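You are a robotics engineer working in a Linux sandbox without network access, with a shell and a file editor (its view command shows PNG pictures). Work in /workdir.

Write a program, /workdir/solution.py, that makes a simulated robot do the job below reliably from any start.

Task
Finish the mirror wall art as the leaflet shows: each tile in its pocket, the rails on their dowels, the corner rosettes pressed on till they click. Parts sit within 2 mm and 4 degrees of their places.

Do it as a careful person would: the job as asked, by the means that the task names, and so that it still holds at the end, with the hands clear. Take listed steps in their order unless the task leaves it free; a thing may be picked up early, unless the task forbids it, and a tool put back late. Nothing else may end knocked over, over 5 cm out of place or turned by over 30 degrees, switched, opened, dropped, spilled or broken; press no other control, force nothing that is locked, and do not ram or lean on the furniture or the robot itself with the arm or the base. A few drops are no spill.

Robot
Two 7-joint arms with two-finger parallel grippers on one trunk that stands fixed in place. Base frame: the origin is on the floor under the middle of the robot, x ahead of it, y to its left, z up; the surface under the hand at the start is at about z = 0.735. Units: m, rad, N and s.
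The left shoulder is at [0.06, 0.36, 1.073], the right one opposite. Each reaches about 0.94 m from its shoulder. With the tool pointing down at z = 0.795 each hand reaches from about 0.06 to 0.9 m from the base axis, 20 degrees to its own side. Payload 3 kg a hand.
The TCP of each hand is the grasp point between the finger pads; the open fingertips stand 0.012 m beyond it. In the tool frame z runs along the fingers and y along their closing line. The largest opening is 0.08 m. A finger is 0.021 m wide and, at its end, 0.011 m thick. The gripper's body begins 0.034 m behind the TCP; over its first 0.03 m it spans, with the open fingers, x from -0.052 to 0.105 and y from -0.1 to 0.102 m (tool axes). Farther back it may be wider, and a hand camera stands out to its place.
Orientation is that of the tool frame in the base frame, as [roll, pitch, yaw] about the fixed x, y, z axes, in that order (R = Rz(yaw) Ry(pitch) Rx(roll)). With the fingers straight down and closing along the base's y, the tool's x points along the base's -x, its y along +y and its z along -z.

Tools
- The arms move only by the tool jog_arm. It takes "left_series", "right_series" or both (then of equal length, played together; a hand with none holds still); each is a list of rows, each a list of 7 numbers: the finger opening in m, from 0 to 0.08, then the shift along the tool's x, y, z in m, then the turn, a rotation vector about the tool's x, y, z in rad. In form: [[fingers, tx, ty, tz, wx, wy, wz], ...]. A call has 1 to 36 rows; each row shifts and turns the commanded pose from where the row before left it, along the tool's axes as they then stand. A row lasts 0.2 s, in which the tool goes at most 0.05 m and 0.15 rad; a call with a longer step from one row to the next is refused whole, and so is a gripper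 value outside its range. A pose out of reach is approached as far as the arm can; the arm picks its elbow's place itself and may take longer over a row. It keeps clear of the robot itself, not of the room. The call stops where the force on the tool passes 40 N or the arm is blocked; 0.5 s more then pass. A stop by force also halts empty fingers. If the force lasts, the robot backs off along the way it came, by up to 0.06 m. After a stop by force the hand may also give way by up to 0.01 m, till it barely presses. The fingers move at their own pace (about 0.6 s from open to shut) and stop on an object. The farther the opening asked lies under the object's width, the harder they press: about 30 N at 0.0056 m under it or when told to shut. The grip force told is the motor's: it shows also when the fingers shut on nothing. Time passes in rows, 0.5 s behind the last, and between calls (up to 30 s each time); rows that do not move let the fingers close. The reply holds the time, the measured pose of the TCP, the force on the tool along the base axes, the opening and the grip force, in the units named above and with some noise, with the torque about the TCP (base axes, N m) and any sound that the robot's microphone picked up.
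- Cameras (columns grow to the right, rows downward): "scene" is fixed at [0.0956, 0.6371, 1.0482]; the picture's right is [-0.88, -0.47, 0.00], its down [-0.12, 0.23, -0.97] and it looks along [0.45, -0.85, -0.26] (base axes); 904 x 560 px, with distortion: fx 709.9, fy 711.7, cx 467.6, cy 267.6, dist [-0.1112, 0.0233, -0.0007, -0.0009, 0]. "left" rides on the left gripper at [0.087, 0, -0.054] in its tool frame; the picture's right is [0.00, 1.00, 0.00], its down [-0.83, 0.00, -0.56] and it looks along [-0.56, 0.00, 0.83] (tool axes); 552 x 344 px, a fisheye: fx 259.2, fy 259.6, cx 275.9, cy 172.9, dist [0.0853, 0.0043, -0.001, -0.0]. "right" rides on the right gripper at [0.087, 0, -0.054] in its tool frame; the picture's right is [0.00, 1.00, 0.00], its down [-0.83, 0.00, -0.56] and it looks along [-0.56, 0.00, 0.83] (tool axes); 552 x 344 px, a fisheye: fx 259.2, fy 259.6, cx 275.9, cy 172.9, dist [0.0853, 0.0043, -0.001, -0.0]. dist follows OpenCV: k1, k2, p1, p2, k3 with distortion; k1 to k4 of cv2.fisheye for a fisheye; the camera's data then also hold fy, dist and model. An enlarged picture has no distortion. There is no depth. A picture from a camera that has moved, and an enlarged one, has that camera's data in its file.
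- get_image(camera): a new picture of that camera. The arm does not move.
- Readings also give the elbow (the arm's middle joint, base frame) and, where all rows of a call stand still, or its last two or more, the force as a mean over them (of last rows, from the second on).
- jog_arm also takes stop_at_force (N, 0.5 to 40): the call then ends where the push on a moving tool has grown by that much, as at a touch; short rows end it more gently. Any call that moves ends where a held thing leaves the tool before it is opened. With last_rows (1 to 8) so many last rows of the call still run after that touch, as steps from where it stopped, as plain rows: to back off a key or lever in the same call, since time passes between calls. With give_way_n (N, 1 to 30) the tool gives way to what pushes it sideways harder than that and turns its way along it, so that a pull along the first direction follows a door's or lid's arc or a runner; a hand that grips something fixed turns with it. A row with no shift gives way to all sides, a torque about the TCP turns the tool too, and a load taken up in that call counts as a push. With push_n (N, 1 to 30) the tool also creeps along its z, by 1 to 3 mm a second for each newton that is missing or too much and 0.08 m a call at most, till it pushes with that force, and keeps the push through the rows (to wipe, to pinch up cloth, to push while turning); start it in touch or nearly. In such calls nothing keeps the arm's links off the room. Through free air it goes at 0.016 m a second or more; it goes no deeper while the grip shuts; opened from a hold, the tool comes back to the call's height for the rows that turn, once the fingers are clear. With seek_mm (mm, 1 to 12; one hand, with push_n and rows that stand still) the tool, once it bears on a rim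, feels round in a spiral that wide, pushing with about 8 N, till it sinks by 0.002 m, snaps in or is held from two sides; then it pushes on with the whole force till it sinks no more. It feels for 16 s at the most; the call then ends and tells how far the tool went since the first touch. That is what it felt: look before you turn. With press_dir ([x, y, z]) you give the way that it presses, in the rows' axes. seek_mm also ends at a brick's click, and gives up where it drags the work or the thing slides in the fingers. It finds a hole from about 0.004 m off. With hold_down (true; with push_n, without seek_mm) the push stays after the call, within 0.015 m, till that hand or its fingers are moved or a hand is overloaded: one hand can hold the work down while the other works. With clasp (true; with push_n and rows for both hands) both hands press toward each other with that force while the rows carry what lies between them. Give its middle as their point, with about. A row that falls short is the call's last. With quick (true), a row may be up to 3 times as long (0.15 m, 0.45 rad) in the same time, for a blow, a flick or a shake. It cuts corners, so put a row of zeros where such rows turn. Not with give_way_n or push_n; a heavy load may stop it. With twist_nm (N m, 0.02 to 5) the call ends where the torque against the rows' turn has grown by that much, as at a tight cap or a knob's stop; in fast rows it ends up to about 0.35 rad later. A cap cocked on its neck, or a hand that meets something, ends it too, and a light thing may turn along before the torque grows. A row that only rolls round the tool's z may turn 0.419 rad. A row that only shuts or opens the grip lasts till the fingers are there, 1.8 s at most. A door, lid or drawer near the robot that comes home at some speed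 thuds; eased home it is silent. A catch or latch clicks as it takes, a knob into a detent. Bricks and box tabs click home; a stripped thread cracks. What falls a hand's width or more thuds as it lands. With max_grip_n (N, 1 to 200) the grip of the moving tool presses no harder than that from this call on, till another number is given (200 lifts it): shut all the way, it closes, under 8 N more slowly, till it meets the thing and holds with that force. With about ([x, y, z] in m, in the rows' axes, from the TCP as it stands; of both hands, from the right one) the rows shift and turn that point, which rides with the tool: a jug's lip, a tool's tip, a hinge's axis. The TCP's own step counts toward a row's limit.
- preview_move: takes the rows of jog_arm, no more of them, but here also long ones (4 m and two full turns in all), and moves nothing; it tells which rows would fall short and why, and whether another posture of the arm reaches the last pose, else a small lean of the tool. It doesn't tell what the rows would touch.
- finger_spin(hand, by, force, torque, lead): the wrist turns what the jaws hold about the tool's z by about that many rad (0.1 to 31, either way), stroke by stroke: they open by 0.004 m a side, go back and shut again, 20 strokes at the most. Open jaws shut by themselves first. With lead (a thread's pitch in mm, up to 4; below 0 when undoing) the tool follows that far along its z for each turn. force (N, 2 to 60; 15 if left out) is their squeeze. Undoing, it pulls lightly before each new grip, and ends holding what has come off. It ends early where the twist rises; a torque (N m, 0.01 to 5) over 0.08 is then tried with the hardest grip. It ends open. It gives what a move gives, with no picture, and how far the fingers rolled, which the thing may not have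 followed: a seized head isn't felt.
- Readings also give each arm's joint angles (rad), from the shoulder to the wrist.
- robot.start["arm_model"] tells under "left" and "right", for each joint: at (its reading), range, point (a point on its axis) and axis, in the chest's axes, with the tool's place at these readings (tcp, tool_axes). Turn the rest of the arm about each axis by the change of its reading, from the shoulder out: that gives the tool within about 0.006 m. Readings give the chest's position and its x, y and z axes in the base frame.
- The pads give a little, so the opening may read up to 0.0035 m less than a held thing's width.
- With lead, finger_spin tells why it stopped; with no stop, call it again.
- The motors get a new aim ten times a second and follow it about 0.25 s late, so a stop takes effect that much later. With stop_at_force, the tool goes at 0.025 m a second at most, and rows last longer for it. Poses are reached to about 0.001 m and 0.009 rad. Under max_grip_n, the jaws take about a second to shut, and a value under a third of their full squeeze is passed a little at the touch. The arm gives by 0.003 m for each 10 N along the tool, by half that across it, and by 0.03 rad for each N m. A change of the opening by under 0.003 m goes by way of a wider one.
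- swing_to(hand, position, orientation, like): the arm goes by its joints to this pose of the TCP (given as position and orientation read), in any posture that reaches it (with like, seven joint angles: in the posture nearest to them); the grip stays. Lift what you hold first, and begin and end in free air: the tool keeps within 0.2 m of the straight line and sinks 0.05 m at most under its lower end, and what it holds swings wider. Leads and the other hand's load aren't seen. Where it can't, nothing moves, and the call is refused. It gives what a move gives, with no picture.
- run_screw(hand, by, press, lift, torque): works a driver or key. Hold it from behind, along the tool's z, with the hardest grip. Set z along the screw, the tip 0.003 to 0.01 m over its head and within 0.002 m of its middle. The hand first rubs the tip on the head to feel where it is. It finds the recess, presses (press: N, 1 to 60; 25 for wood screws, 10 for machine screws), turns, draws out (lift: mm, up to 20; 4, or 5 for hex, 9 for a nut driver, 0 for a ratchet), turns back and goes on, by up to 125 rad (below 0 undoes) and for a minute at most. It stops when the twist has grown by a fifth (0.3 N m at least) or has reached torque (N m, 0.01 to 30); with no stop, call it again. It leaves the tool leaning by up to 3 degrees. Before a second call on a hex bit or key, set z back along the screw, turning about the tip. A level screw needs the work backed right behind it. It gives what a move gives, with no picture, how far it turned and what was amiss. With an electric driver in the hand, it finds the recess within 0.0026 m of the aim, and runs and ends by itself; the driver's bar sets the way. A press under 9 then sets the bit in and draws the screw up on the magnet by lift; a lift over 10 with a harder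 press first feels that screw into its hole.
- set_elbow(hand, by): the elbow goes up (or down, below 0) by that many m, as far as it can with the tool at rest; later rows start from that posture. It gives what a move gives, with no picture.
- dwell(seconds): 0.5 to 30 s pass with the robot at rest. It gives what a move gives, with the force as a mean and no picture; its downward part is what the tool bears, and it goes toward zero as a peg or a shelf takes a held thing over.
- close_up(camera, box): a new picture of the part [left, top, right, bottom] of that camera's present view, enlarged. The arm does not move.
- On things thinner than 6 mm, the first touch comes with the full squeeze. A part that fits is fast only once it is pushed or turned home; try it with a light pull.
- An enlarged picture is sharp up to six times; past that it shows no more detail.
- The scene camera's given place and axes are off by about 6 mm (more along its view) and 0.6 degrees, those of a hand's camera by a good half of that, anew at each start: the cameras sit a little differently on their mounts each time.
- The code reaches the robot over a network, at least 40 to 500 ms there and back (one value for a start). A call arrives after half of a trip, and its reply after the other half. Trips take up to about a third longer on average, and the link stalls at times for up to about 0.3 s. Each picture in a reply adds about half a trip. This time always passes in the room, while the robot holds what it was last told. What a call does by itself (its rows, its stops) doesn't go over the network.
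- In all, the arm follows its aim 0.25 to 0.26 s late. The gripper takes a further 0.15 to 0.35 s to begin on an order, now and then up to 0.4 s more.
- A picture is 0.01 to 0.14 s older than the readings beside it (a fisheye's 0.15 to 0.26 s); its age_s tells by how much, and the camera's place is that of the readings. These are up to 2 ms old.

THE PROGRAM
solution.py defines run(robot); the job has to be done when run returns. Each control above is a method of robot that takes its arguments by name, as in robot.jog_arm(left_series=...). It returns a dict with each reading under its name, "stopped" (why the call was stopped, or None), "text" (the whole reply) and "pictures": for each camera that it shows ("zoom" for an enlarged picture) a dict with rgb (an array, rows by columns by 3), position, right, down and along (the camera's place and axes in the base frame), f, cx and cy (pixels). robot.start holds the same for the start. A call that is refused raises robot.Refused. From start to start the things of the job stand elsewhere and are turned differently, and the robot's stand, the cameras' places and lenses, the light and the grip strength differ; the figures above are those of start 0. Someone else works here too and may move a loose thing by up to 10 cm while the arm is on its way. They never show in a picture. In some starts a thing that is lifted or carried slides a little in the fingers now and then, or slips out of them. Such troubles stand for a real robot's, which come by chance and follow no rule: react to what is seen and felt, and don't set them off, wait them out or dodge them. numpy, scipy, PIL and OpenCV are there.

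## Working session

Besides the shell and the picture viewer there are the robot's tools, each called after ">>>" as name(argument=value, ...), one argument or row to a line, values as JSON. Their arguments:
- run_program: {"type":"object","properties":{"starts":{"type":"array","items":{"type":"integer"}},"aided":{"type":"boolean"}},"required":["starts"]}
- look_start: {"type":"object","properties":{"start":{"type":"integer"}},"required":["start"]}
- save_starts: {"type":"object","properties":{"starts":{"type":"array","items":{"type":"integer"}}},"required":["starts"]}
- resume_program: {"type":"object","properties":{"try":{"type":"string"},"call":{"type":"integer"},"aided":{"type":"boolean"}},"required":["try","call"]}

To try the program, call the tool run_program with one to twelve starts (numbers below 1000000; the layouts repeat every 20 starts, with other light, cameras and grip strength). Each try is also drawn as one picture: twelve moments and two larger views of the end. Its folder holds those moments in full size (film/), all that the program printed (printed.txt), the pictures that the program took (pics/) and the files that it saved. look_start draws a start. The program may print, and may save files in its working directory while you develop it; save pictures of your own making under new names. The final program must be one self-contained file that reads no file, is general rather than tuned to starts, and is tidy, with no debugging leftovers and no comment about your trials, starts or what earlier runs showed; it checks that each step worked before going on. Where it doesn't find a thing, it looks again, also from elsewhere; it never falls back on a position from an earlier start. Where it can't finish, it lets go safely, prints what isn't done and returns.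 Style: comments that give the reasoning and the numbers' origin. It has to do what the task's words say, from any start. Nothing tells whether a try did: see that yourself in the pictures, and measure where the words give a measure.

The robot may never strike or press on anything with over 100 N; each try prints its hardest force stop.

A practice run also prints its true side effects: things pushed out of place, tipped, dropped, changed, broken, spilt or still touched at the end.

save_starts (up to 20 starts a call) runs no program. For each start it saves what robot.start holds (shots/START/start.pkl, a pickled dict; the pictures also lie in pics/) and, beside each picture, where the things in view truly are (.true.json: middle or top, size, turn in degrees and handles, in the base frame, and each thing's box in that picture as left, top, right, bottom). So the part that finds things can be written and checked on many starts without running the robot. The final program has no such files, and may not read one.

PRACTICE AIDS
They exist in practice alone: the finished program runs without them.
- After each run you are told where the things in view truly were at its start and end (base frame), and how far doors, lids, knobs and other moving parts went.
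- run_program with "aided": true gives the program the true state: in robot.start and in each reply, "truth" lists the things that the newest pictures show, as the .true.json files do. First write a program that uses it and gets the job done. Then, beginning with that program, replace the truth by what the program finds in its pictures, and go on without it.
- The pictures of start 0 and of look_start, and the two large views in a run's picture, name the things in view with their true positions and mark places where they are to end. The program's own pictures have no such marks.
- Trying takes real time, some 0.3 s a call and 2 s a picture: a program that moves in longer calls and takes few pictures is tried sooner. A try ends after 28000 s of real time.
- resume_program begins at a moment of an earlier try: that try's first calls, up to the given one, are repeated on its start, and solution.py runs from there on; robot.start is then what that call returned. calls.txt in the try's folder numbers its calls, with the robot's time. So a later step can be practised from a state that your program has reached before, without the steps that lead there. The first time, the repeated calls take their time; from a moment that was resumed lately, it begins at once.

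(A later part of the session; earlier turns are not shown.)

```bash
cd /workdir; cat src/f_plan.py
```

```text
# ---------------------------------------------------------------- planning

HOVER = 0.03                                       # the last look before a grasp is from this far above it
# Fingertips above a part's foot: as low as the panel's face and the rails allow when the part is seated.
TIPS = {"tile": 6.8 * MM, "rail": 13.6 * MM, "rosette": 24 * MM}
# The grips (yaw, place along it, lean) from which a fallen part is stood up. A rail is taken off its middle, to leave
# room for the other hand. A rosette has to be turned by 1.35 rad, and the hand can lean from -0.55 to 0.8 rad.
TURNING = {"rail": [(0, -60, 0), (np.pi, 60, 0)], "rosette": [(0, 5, 0.8), (np.pi, 5, -0.55)]}
SLIDING = 0.55                                     # friction of the parts on the table, felt while dragging one


def tips_down(yaw, bearing, lean):
    """A leaning tool whose shut fingers have the middle of their lowest edge at the origin."""
    tool = hand_pose((0, 0, 0), yaw, toward(bearing, lean))
    tips = carry(tool, np.vstack([pad.corners for pad in finger_solids(0)[:2]]))
    return shifted(tool, -tips[tips[:, 2] < tips[:, 2].min() + 0.1 * MM].mean(0))


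@functools.lru_cache
def grips(shape, ferrying=False, aloft=False):
    """The tool's poses in a part's frame, each with a cost. The fingers close across the parallel sides.

    For reach the hand may lean, best with the camera's side raised. A part that is only moved on the
    table may be taken lower down and at more of a slant.
    """
    yaws = np.arange(0, 2 * np.pi, np.pi if shape.period else np.pi / 8)
    alongs = {"tile": (5,), "rail": (12, 24, 45, 65) if ferrying else (12, 24), "rosette": ()}[shape.kind]
    leans = np.arange(-4, 7) / 8 if ferrying else (0, 0.25) if shape.kind == "tile" else (0, 0.25, 0.5)
    choices, found = itertools.product(yaws, [0, *alongs, *-np.array(alongs)], leans), []
    tips = 3 * MM if ferrying and not aloft and shape.kind != "rosette" else TIPS[shape.kind]
    if shape.upright is not shape:
        choices, tips = choices if ferrying else TURNING[shape.kind], 7 * MM
    for yaw, along, lean in choices:
        tool = hand_pose((along * MM * bool(shape.period), 0, 0), yaw, toward(yaw + np.pi, lean))
        tool = shifted(tool, UP * (tips - carry(tool, finger_solids(0)[0].corners)[:, 2].min()))
        if clearance([solid.at(tool) for solid in HAND], [shape.hull], 3 * MM) >= 3 * MM:
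            found.append((3 * abs(along) * MM / shape.radius + (3 if shape.kind == "tile" else 1) * abs(lean), tool))
    return found


class Bench:
    """What is known of the table, and the ways to move in it. Nothing in here moves the robot."""

    def __init__(self, arms):
        self.arms = arms
        self.pillars = [column(arm.shoulder + ring(circle(0.08, 8), 0), 0, arm.shoulder[2] + 0.07) for arm in arms]
        self.room = self.panel = None
        self.things, self.filled = [], []
        self.setbacks = 0                          # since a part last went in

    def empty(self):
        return [seat for seat in SEATS if seat not in self.filled]

    def fixtures(self):
        return [self.room.wall] + self.room.leaflets + self.pillars

    def loose(self, but=None):
        return [thing.solid for thing in self.things if thing is not but]

    def built(self):
        """The panel and the parts on it."""
        return ([solid.at(self.panel) for solid in PANEL.solids] +
                [seat.shape.hull.at(self.panel @ seat.pose) for seat in self.filled])

    def obstacles(self, but=None):
        return self.fixtures() + self.loose(but) + self.built() + [self.room.slab]

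    def margin(self, solids, obstacles):
        """The room to spare, up to 4 mm. The arm is good to 1.5 mm; wall and leaflets are known to 3 mm."""
        return min(clearance(solids, self.fixtures(), 8.5 * MM) - 3 * MM, clearance(solids, obstacles, 5.5 * MM)) - 1.5 * MM

    def route(self, arm, start, goal, thing=None, held=None):
        """Up, across and down, or None if there is no room. The hand turns on the way, or else at a place
        where it can: at either end, in the open, or drawn back from between the leaflets."""
        body, obstacles = HAND + finger_solids(OPEN) + ([thing.shape.hull.at(held)] if thing else []), self.obstacles(thing)

        def room(poses):
            return min(clearance([solid.at(pose) for solid in body], obstacles, 0.012) for pose in poses)

        ends = first, last = [shifted(pose, UP * max(0.0, CRUISE - min(solid.at(pose).box[0][2] for solid in body)))
                              for pose in (start, goal)]
        height, strain = max(first[2, 3], last[2, 3]), max(0.1, *map(arm.strain, ends))
        places = [last[:3, 3], first[:3, 3], (first + last)[:3, 3] / 2, (0.42, -0.2, height + 0.03)]
        places += [end[:3, 3] - 0.2 * heading(bearing) for end in ends if end[0, 3] > 0.5 for bearing in (0, 0.35, -0.35)]
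        best, chosen, most = -np.inf, None, room(ends)
        for stops in [[]] + [[frame((*place[:2], max(height, place[2])), end[:3, :3]) for end in ends] for place in places]:
            poses = arm.along([first, *stops, last])
            spare = room(poses)
            score = spare - 0.016 * np.clip(max(map(arm.strain, poses)) - strain, 0, 0.5)
            if spare > min(4 * MM, most - 1 * MM) and score > best + 1 * MM:
                best, chosen = score, [first, *stops, last, goal]
            if best >= most:
                break
        return chosen

    def retreat(self, arm, pose):
        """The way from a pose back to the stage, where the arm can change its posture."""
        return self.route(arm, pose, arm.stage(pose))

    def leeway(self, arm, way, postures=None):
        """The room that the arm's links have to spare on a way: from its present posture, or from each of others."""
        if postures is None:
            return self.leeway(arm, [arm.pose, *way], arm.joints[None])[0]
        return arm.linkage.play(postures, arm.along(way), self.obstacles(arm.load))

    def vantages(self, arm, target, radius, yaw=None):
        """Poses from which the camera has a thing of this size in sight, the nearest and steepest first."""
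        yaw, obstacles = arm.bearing(target) if yaw is None else yaw, self.obstacles()
        for farther, (by, pitch) in itertools.product((0, 0.06, 0.14), (
                (0, 0.3), (0.6, 0.1), (-0.6, 0.1), (0, 0.0), (1.3, 0.1), (-1.3, 0.1), (0, 0.65), (0, -0.25),
                (2.2, 0.0), (0, 1.0), (1.0, 1.0))):
            pose = camera_pose(target, 0.15 + radius + farther, yaw + by, pitch)
            if arm.strain(pose) < 0.1 and clearance(hand_solids(pose, OPEN), obstacles, 0.015) >= 0.015:
                yield pose

    def picks(self, arm, thing, pose, ferrying=False):
        """The ways to take a thing that stands at a pose, as (cost, grip, opening), the best first."""
        found, obstacles = [], self.obstacles(thing)
        for cost, grip in grips(thing.shape, ferrying, thing.aloft):
            strain = arm.strain(pose @ grip)
            for spare in (12 * MM, 6 * MM, 4 * MM) if strain < 1 else ():
                opening = thing.shape.width + spare
                margin = self.margin(hand_solids(pose @ grip, opening), obstacles)
                if margin > 0:
                    found.append((cost + strain - (margin + spare / 3) / (4 * MM), grip, opening))
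                    break
        return sorted(found, key=lambda item: item[0])

    def onto_seats(self, arm, thing, pose):
        """The ways from a pose straight to an empty seat, as (cost, grip, opening, goal, seat), the best first."""
        shape, ways, obstacles = thing.shape, [], self.loose(thing) + [self.room.slab]
        seats = [seat for seat in self.empty() if seat.shape is shape]
        for (cost, grip, opening), seat, yaw in itertools.product(
                self.picks(arm, thing, pose), seats, np.arange(0, 6.28, shape.period or np.pi / 4)):
            goal = self.panel @ seat.pose @ flat(0, 0, yaw, 0)
            strain, turning = arm.strain(goal @ grip), abs(arm.wrist_yaw(goal @ grip) - arm.wrist_yaw(pose @ grip))
            if strain < 1:
                ways.append((cost + strain + 0.1 * turning, grip, opening, goal, seat))
        found = []
        for cost, grip, opening, goal, seat in sorted(ways, key=lambda item: item[0]):
            margin = self.margin(hand_solids(goal @ grip, shape.width + 5 * MM), obstacles)
            if margin > 0:
                found.append((cost - margin / (4 * MM), grip, opening, goal, seat))
            if len(found) >= 12:
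                break
        return sorted(found, key=lambda item: item[0])

    def on_table(self, thing, pose):
        """Whether the thing would stand well within the table's edges and off everything else."""
        hull = thing.shape.hull.at(pose)
        return (self.room.has(self.room.inland, carry(pose, 0.7 * thing.shape.corners)).all() and
                clearance([hull], self.fixtures() + self.loose(thing) + self.built(), 0.012) >= 0.012)

    def handy(self, thing, pose):
        """Whether from there one of the arms takes the thing to a seat, or stands it up, with ease."""
        def strains(arm):
            if thing.fallen:
                return (arm.strain(pose @ grip) for _, grip, _ in self.picks(arm, thing, pose))
            return (max(arm.strain(pose @ grip), arm.strain(goal @ grip))
                    for _, grip, _, goal, _ in self.onto_seats(arm, thing, pose))

        return self.on_table(thing, pose) and any(strain < 0.3 for arm in self.arms for strain in strains(arm))

    def onto_table(self, arm, thing, picks, righting):
        """The ways to put a thing on the table, the nearest first; they have no seat.

        Unless the thing is righted on the way, the place has to be a handy one.
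        """
        obstacles, turned = self.obstacles(thing), thing.shape.righting if righting else np.eye(4)
        spots = [thing.pose[:2, 3], *itertools.product(np.arange(0.26, 0.68, 0.04), np.arange(-0.5, 0.25, 0.04))]
        yaws = yaw_of(thing.pose) + np.array([0, 1, -1, 2, -2, 3, -3, 4]) * np.pi / 4
        for spot, yaw in itertools.product(sorted(spots, key=lambda spot: apart(spot, thing.spot)), yaws) if picks else ():
            goal = flat(*spot, yaw) @ turned
            if not self.on_table(thing, goal):
                continue
            ways = [(cost, grip, opening, goal, None) for cost, grip, opening in picks if arm.strain(goal @ grip) < 0.3
                    and self.margin(hand_solids(goal @ grip, opening), obstacles) > 0]
            if ways and (righting or self.handy(thing, goal)):
                yield ways[0]

    def passes(self, giver, taker, thing):
        """The ways to turn a fallen rail by a quarter about its length, as (the giver's way, the taker's way).

        One hand can't, for its lower finger would end under the rail. So two meet in the air before the
        chest, the rail level between them, each leaning by half the turn and with its camera outward.
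        """
        turned = inverse(thing.shape.righting)
        for cost, grip, opening in self.picks(giver, thing, thing.pose):
            other = turned @ flat(0, 0, np.pi, 0) @ grip
            onward = next(self.onto_table(taker, thing, [(cost, other, 0.035)], True), None)
            for x in np.roll((0.5, 0.46, 0.53), self.setbacks) if onward else ():
                meeting = flat(x, 0.02, -np.sign(grip[0, 3]) * giver.mirror * np.pi / 2, 0.9)
                meeting = meeting @ frame(axes=turn(-turn_of(turned) / 2))
                if self.route(taker, meeting @ other, onward[3] @ other, thing, inverse(other)):
                    yield (cost, grip, opening, meeting, None), onward

    def touches(self, arm, thing, way, lean):
        """The ways to set the fingertips' lowest edge to a thing for a pull, as (tool, opening).

        For a pull square to a long side, open fingers hook behind that side. Otherwise shut fingers press
        on the top, behind its middle, since the table's friction tips the thing forward.
        Leaning by over 0.8 rad the fingers slide on a rail's top, so they then bear on the bevel behind it.
        """
        shape, opening = thing.shape, 0.0
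        top, share = carry(thing.pose, UP * shape.height), np.sin(way - yaw_of(thing.pose))
        back = yaw_of(thing.pose) - np.sign(share) * np.pi / 2
        tools = [tips_down(yaw, back, lean) for yaw in (back, back + np.pi)]
        if shape.period and abs(share) > 0.99:
            spots = [top + heading(back) * (shape.width / 2 + by) - UP * 7 * MM for by in (3 * MM, 0.5 * MM) if lean < 1]
            opening = 0.03 if shape.kind == "rail" else 8 * MM
        elif shape.kind == "rail":
            behind = SLIDING * shape.height * abs(share) - 4.5 * MM        # the force's line stays well within the foot
            edge = top + heading(back) * behind if lean < 0.8 else top + heading(back) * 7.5 * MM - UP * 1.5 * MM
            spots = [edge + thing.pose[:3, 0] * along for along in (0, 0.04, -0.04, 0.065, -0.065)]
        else:
            spots = [top - heading(way) * (4 * MM if shape.kind == "tile" else 7 * MM)]
            tools = [tips_down(yaw, yaw + quarter * np.pi / 2, lean)
                     for quarter in (2, 0, 1, 3) for yaw in arm.bearing(top) + np.arange(24) * np.pi / 12]
        tools = [shifted(tool, spot) for spot in spots for tool in tools]
        return [(tool, opening) for tool in tools if self.can_pull(arm, thing, tool, opening)]

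    def can_pull(self, arm, thing, tool, opening):
        """A pull is a last resort, so the hand may pass 2.5 mm from the wall and 5 mm from loose things,
        and the fingers 1 mm nearer still."""
        solids = [solid.at(tool) for solid in HAND + finger_solids(opening, -1 * MM)]
        return (arm.strain(tool) < 1 and self.margin(solids, self.obstacles(thing)) > -2 * MM and
                clearance(solids, self.loose(thing) + self.built(), 5 * MM) >= 5 * MM)

    def drags(self, arm, thing):
        """Ways to pull a thing toward the open, as (tool, opening, shift).

        First come those to a handy place, then those to where it can be grasped, then any that gains ground
        or gets it off something that it lies against.
        Pressing fingers may slide, so a hook counts threefold, and each new try begins with another lean.
        """
        shape, pose, obstacles = thing.shape, thing.pose, self.fixtures() + self.loose(thing) + self.built()
        inward = (0.45, -0.15, TABLE) - pose[:3, 3]
        pulls = itertools.product(np.arange(16) * 22.5 - 180, (0.1, 0.075, 0.05, 0.03))
        leans = 0.2, 0.45, 0.1, 0.3, 0.6, 0.7
        if shape.kind == "rail":
            inward, leans = pose[:3, 1] * (pose[:3, 1] @ inward), (0.3, 0.5, 0.7, 0.85, 0.95, 1.05)
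            # Pressing fingers slide off the narrow top when they have gone about 20 mm across.
            pulls = [(side * angle, length) for side in (1, -1) for angle, length in (
                (90, 0.1), (90, 0.075), (90, 0.05), (90, 0.03), (35, 0.04), (145, 0.04), (15, 0.075), (165, 0.075))]
        pulls = [(yaw_of(pose) + np.radians(angle), length, 3 if abs(angle) == 90 else 1) for angle, length in pulls]
        pulls.sort(key=lambda pull: -pull[2] * pull[1] * heading(pull[0]) @ inward)
        touches = functools.cache(functools.partial(self.touches, arm, thing))

        def steps(way, length):
            return np.outer(np.arange(length, 0.005, -0.01), heading(way))

        def gap(*shifts):
            return clearance([shape.hull.at(shifted(pose, shift)) for shift in shifts], obstacles, 0.02)

        @functools.cache
        def rank(way, length):
            end = shifted(pose, length * heading(way))
            if gap(*steps(way, length)) < min(4 * MM, gap(0) + 1 * MM):
                return None
            if self.handy(thing, end):
                return 0
            gains = heading(way) @ inward > 0 or gap(length * heading(way)) > gap(0) + 0.01
            if not gains or end[0, 3] < self.room.front + 0.025:
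                return None
            return 1 if any(self.picks(hand, thing, end, True) for hand in self.arms) else 2

        for best, (way, length, _), lean in itertools.product(range(3), pulls, np.roll(leans, -self.setbacks)):
            for tool, opening in touches(way, lean) if rank(way, length) == best else ():
                if all(self.can_pull(arm, thing, shifted(tool, step), opening) for step in steps(way, length)):
                    yield tool, opening, length * heading(way)
                    break
```

```bash
cd /workdir; cat src/d_survey.py
```

```text
# ---------------------------------------------------------------- the table and what is on it

CELL = 1.5 * MM                                    # about one pixel of an overview
PLAN = np.stack(np.meshgrid(np.arange(0.1, 1.1, CELL), np.arange(-0.85, 0.55, CELL), [TABLE], indexing="ij"), -1)[:, :, 0]
LEAFLET = (0.42, 0.125, 0.29, 0.22)                # width, set-back and height of the top, depth of the foot
GOOD = 0.53                                        # a part's own shape matches by 0.6 to 0.95, foreign things by under 0.5
TALLEST = 40 * MM                                  # nothing loose on the table is higher than a rosette


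def blue_level(views):
    """The ratio of blue to red that parts the blue table from the warm room, for this camera and light."""
    blue = np.concatenate([(view.logs[..., 2] - view.logs[..., 0]).ravel() for view in views]).clip(-0.35, 0.5)
    level = 0.0
    for _ in range(10):
        level = (blue[blue > level].mean() + blue[blue <= level].mean()) / 2
    return level


def bare_table(view, level, within=True):
    """Which pixels show the bare table. Black and silver are nearly neutral, so they are
    told by their difference from the table around them."""
    logs = view.logs
    bare = within & (logs[..., 2] - logs[..., 0] > level) & (view.rgb.min(2) < 240)       # glare has no colour
    for _ in range(2):
        weight = bare.astype(np.float32)
        around = cv2.blur(logs * weight[..., None], (61, 61)) / (cv2.blur(weight, (61, 61))[..., None] + 1e-6)
        off = logs - around
        bare &= (off[..., 2] - off[..., 0] > -0.09) & (np.abs(off.mean(2)) < 0.4)
    return bare


def silhouette(view, points):
    """The pixels that the hull of these points covers."""
    mask = np.zeros(view.rgb.shape[:2], np.uint8)
    pixels = view.project(points).clip(-1e4, 1e4)
    return cv2.fillConvexPoly(mask, cv2.convexHull(np.rint(pixels).astype(np.int32)), 1) > 0


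def covered_by(view, solids, border=0):
    """The pixels that show these solids or are within so many pixels of them."""
    mask = np.zeros(view.rgb.shape[:2], bool)
    for solid in solids:
        mask |= silhouette(view, solid.corners)
    return ndimage.binary_dilation(mask, iterations=border) if border else mask


def in_sight(view):
    """The pixels that the fingers leave free."""
    return ~covered_by(view, view.fingers())


def lay_flat(view, mask):
    """A mask of pixels as a mask on the plan of the table."""
    return cv2.remap(mask.astype(np.uint8), view.project(PLAN).astype(np.float32), None, cv2.INTER_NEAREST) > 0


class Room:
    """The table's edges, the wall at its right end and the leaflets, from a set of overviews."""

    def __init__(self, views):
        self.level = blue_level(views)
        seen = np.any([lay_flat(view, in_sight(view)) for view in views], 0)
        bare = np.any([lay_flat(view, in_sight(view) & bare_table(view, self.level)) for view in views], 0)
        labels, _ = ndimage.label(cv2.morphologyEx(bare.astype(np.uint8), cv2.MORPH_OPEN, np.ones((3, 3))))
        sizes = np.bincount(labels[labels > 0])
        table = labels == sizes.argmax()
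        # Parts hide the table's edges in places, so the outermost rows and columns count.
        self.front = np.percentile(PLAN[table.argmax(0)[table.any(0)], 0, 0], 30) - CELL / 2
        self.end = np.percentile(PLAN[0, table.argmax(1)[table.any(1)], 1], 25) - CELL / 2
        self.top = (PLAN[..., 0] > self.front) & (PLAN[..., 1] > self.end)
        self.bare, self.seen = bare & self.top, seen
        self.wall = block((-1, 2), (-2, self.end - 2 * MM), (0, 2))       # the table stands 2 mm off it
        self.slab = block((-1, 2), (-2, 2), (0, TABLE))
        # Where a thing may be stood: on the table, 25 mm from its edges and from all that is out of sight.
        table = cv2.morphologyEx(table.astype(np.uint8), cv2.MORPH_CLOSE, np.ones((61, 61)))
        self.inland = cv2.erode(table, np.ones((33, 33))) > 0
        self.leaflets = []

    def panel_guess(self):
        """Where a covered patch of the panel's size has bare table all round it."""
        covered = cv2.resize(np.where(self.seen & self.top, 1.0 - 2 * self.bare, 0).astype(np.float32), None,
                             fx=0.5, fy=0.5, interpolation=cv2.INTER_AREA)
        axis = np.arange(-70, 71) * 2 * CELL
        spots = np.stack(np.meshgrid(axis, axis, [TABLE], indexing="ij"), -1)[:, :, 0]
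        best = -np.inf, None
        for yaw in np.radians(np.arange(-180, 0, 3)):
            out = (np.abs(carry(inverse(flat(0, 0, yaw)), spots)[..., :2]) - np.array(BASE[:2]) * MM).max(-1)
            inner, rim = out < 0, (out > 3 * MM) & (out < 18 * MM)
            scores = cv2.filter2D(covered, -1, (inner / inner.sum() - rim / rim.sum()).astype(np.float32),
                                  borderType=cv2.BORDER_CONSTANT)
            row, column = np.unravel_index(scores.argmax(), scores.shape)
            if scores.max() > best[0]:
                best = scores.max(), flat(*PLAN[2 * row, 2 * column, :2] + CELL / 2, yaw)
        return best[1]

    def find_leaflets(self, panel):
        """A leaflet's lower edge is a long straight line with bare table before it and none behind it."""
        depth = int(0.06 / CELL)
        covered = ~self.bare & self.seen & ~near_panel(panel, PLAN, 0.03)
        behind = ndimage.minimum_filter1d(covered | ~self.seen, depth, axis=0, origin=-(depth // 2))
        points = PLAN[1:][behind[1:] & covered[1:] & self.bare[:-1]]
        self.leaflets, (width, back, height, foot) = [], LEAFLET
        while len(points):
            votes = []
            for yaw in np.radians(np.arange(-25, 25, 0.25)):
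                offsets = np.sort(points @ heading(yaw))
                counts = np.searchsorted(offsets, offsets + 3 * CELL) - np.arange(len(offsets))
                votes.append((counts.max(), yaw, offsets[counts.argmax()] + 1.5 * CELL))
            count, yaw, offset = max(votes)
            if count * CELL < 0.08:
                break
            edge = flat(*(offset * heading(yaw))[:2], yaw)
            local = carry(inverse(edge), points)
            on_line = np.flatnonzero(np.abs(local[:, 0]) < 3 * CELL)
            on_line = on_line[local[on_line, 1].argsort()]
            run = max(np.split(on_line, np.flatnonzero(np.diff(local[on_line, 1]) > 0.05) + 1), key=len)
            ends = local[run[[0, -1]], 1]
            points = np.delete(points, run, 0)
            if len(run) * CELL < 0.08:
                continue
            # What is missing of its width lies at the end that is out of sight, or else at either.
            hidden = np.array([not self.has(self.seen, carry(edge, (0, end + side * 0.02, 0)))
                               for end, side in zip(ends, (-1, 1))])
            missing = max(0.0, width - (ends[1] - ends[0]))
            ends += np.array([-1, 1]) * (missing * hidden if hidden.any() else min(missing, 0.04))
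            corners = [(x, y, z) for y in ends for x, z in ((-2 * MM, 0), (back, height), (foot, height), (foot, 0))]
            self.leaflets.append(Solid(carry(edge, corners)))

    def free_of(self, view, solids, border):
        """The pixels that lie within the table's edges and this many pixels off the leaflets and these solids."""
        spots = view.on_level(np.indices(view.rgb.shape[1::-1]).T, TABLE)
        within = (spots[..., 0] > self.front + 2 * MM) & (spots[..., 1] > self.end + 2 * MM)
        return within & ~covered_by(view, self.leaflets + solids, border)

    @staticmethod
    def has(mask, points):
        """Looks points up in a mask on the plan."""
        cells = np.rint((np.asarray(points)[..., :2] - PLAN[0, 0, :2]) / CELL).astype(int)
        cells = cells.clip(0, np.array(mask.shape) - 1)
        return mask[cells[..., 0], cells[..., 1]]


def near_panel(panel, points, margin):
    return (np.abs(carry(inverse(panel), points)[..., :2]) < np.array(BASE[:2]) * MM + margin).all(-1)


class Thing:
    """Something loose. Its shape is a guess until a close look has settled it; None is no part of ours."""

    def __init__(self, guesses, solid=None):
        self.guesses, self.settled, self.looks, self.moves, self.doubt = guesses, False, 0, 0, 0.0
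        self.match, self.shape, self.pose = guesses[0] if guesses else (0.0, None, None)
        self.solid = solid or self.shape.hull.at(self.pose)

    @property
    def spot(self):
        return self.solid.corners.mean(0)

    @property
    def is_rail(self):
        return self.shape is not None and self.shape.kind == "rail"

    @property
    def sort(self):
        """The shape that it has when it stands upright."""
        return self.shape and self.shape.upright

    @property
    def fallen(self):
        return self.shape is not self.sort

    @property
    def aloft(self):
        """Whether it lies on something else than the table."""
        return self.pose[2, 3] > TABLE + 3 * MM

    def stands_at(self, pose):
        self.pose, self.solid, self.doubt = pose, self.shape.hull.at(pose), 0.0

    def moved_to(self, pose, doubt):
        """It is sure to be there within the doubt, maybe another way up, but needs a new look."""
        poses = {shape: pose @ self.shape.fall @ inverse(shape.fall) for shape in [self.sort, *self.sort.fallen]}
        self.shape, pose = max(poses.items(), key=lambda item: item[1][2, 2])
        self.stands_at(pose)
        self.settled, self.looks, self.doubt, self.match = False, 0, doubt, 1.0
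        self.guesses, self.moves = [(1.0, self.shape, pose)], self.moves + 1


def colour_odds(view, shape, pose):
    """What the colour takes off a match. The mirror tops may show anything, so it counts only mildly."""
    logs, corners = view.logs, carry(pose, shape.corners)
    inner = silhouette(view, corners)
    around = silhouette(view, corners.mean(0) + 1.8 * (corners - corners.mean(0))) & ~inner
    if inner.sum() < 20 or around.sum() < 20 or np.median(view.rgb[inner, 1]) > 220:      # glare has no colour
        return 0.0
    off = logs[inner] - np.median(logs[around], 0)
    gold = np.clip((-np.percentile(off[:, 2] - off[:, 0], 10) - 0.45) / 0.2, 0, 1)
    dark = np.clip((-np.percentile(off.mean(1), 35) - 0.1) / 0.4, 0, 1)
    return {"gold": 0.15 * (1 - gold), "black": 0.15 * gold + 0.08 * (1 - dark),
            "silver": 0.15 * gold + 0.08 * dark}[shape.colour]


def identify(view, shapes, spot, radius, yaw=0.0, swing=np.pi, props=()):
    """The likeliest shapes and poses of the thing near a spot, as (match, shape, pose)."""
    found = []
    for _, group in itertools.groupby(shapes, lambda shape: (shape.kind, shape.upright is shape)):
        for match, shape, pose in search(view, list(group), spot, radius, yaw, swing, props):
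            # A short rail's edges fit a long rail as well, but a long one's fit a short rail only by two thirds.
            # So, too, the farther a part is turned over, the plainer it looks and the more things it fits.
            longer, plainer = 0.1 * (shape.upright.name == "long rail"), 0.1 * (1 - shape.fall[2, 2])
            odds = -plainer / 2 if props else longer - plainer - colour_odds(view, shape, pose)
            found.append((match + odds, shape, pose))
    return sorted(found, key=lambda item: -item[0])


def find_aloft(view, others, pose, radius, swing, sort, room, panel, seats):
    """Guesses at a part of this sort that lies on the panel, or leans on it, near a pose.

    The search passes over what could be mistaken for it: the other solids, the streaks in the panel's
    face, the parts of its kind that are in their seats, and for a straight part the panel's own edges.
    """
    lines = [carry(seat.pose, seat.shape.edges) for seat in seats if seat.shape.kind == sort.kind]
    model = Model(np.vstack([PANEL.edges[:None if sort.period else 1], *lines]), panel_with(seats).solids)
    width = int(3 * MM * view.f / np.linalg.norm(view.camera[:3, 3] - panel[:3, 3])) + 1
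    view.heeded[:], view.faint = room.free_of(view, view.fingers() + others, width), PANEL.faint
    for line in view.project(carry(panel, view.open_edges(model, panel))):
        cv2.line(view.heeded, *np.rint(line).astype(int), 0, width)
    props = [solid.at(panel) for solid in model.solids]
    return [(match, shape, found) for match, shape, found
            in identify(view, [sort, *sort.fallen], pose[:3, 3], radius, yaw_of(pose), swing, props)
            if match > GOOD - 0.15 and found[2, 3] > TABLE + 3 * MM]


def find_things(views, room, model, panel, shapes):
    """Explains every patch of the overviews that is not bare table, the best seen first."""
    patches = []
    for view in views:
        spots = view.on_level(np.indices(view.rgb.shape[1::-1]).T, TABLE)
        free = in_sight(view) & room.free_of(view, [solid.at(panel) for solid in model.solids], 3)
        mask = ndimage.binary_fill_holes(free & ~bare_table(view, room.level, free))
        mask = cv2.morphologyEx(mask.astype(np.uint8), cv2.MORPH_OPEN, np.ones((5, 5)))
        labels, count = ndimage.label(mask)
        cut = ndimage.binary_dilation(~in_sight(view), iterations=3, border_value=1)
        for label in range(1, count + 1):
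            patch = labels == label
            slant = apart(spots[patch].mean(0), view.camera[:3, 3])
            patches.append((slant + (patch & cut).any(), view, patch, ~room.has(room.bare, spots)))
    things = []
    for _, view, patch, covered in sorted(patches, key=lambda item: item[0]):
        pixel = ((view.camera[2, 3] - TABLE) / view.f / MM) ** 2           # its area on the table, in square mm
        for _ in range(4):
            for thing in things:
                if view.inside(view.project(thing.spot), -150):
                    outline = silhouette(view, thing.solid.corners)
                    patch = patch & (cv2.dilate(outline.astype(np.uint8), np.ones((9, 9))) == 0)
            labels, count = ndimage.label(cv2.morphologyEx(patch.astype(np.uint8), cv2.MORPH_OPEN, np.ones((7, 7))))
            if not count:
                break
            largest = labels == np.bincount(labels[labels > 0]).argmax()
            if largest.sum() * pixel < 250:        # under half the least tile
                break
            thing = explain(view, largest, shapes)
            if thing.match > GOOD or (largest & covered).sum() * pixel > 100:
                things.append(thing)
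            else:                                  # the halo of a glare: other views show the bare table there
                patch = patch & ~largest
    return things


def explain(view, patch, shapes):
    """The thing that makes a patch of pixels, or the best part of it."""
    points = view.on_level(np.argwhere(patch)[:, ::-1], TABLE + 10 * MM)
    middle, (_, axes) = points.mean(0), np.linalg.eigh(np.cov(points[:, :2].T))
    width, length = np.ptp(points[:, :2] @ axes, axis=0)
    rails = [shape for shape in shapes if shape.kind == "rail"]
    if length > 0.12 and rails:
        extra = max(0.0, width - 0.03)             # two rails may have run together
        guesses = identify(view, rails, middle, 12 * MM + extra / 2, np.arctan2(*axes[::-1, 1]), 0.06 + extra / length)
    else:
        radius = min(10 * MM + max(0.0, length - 0.07) / 2, 0.04)
        guesses = identify(view, [shape for shape in shapes if shape.kind != "rail"], middle, radius)

    def overlap(shape, pose):
        outline = silhouette(view, carry(pose, shape.corners))
        return (outline & patch).sum() / (outline | patch).sum()

    # The other kit's parts match some edges of ours, but not their whole outline.
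    guesses = sorted([(match - 0.5 * max(0.0, 0.75 - overlap(shape, pose)), shape, pose)
                      for match, shape, pose in guesses], key=lambda item: -item[0])
    return Thing(guesses, None if guesses and guesses[0][0] > GOOD else column(points, TABLE, TABLE + TALLEST))
```

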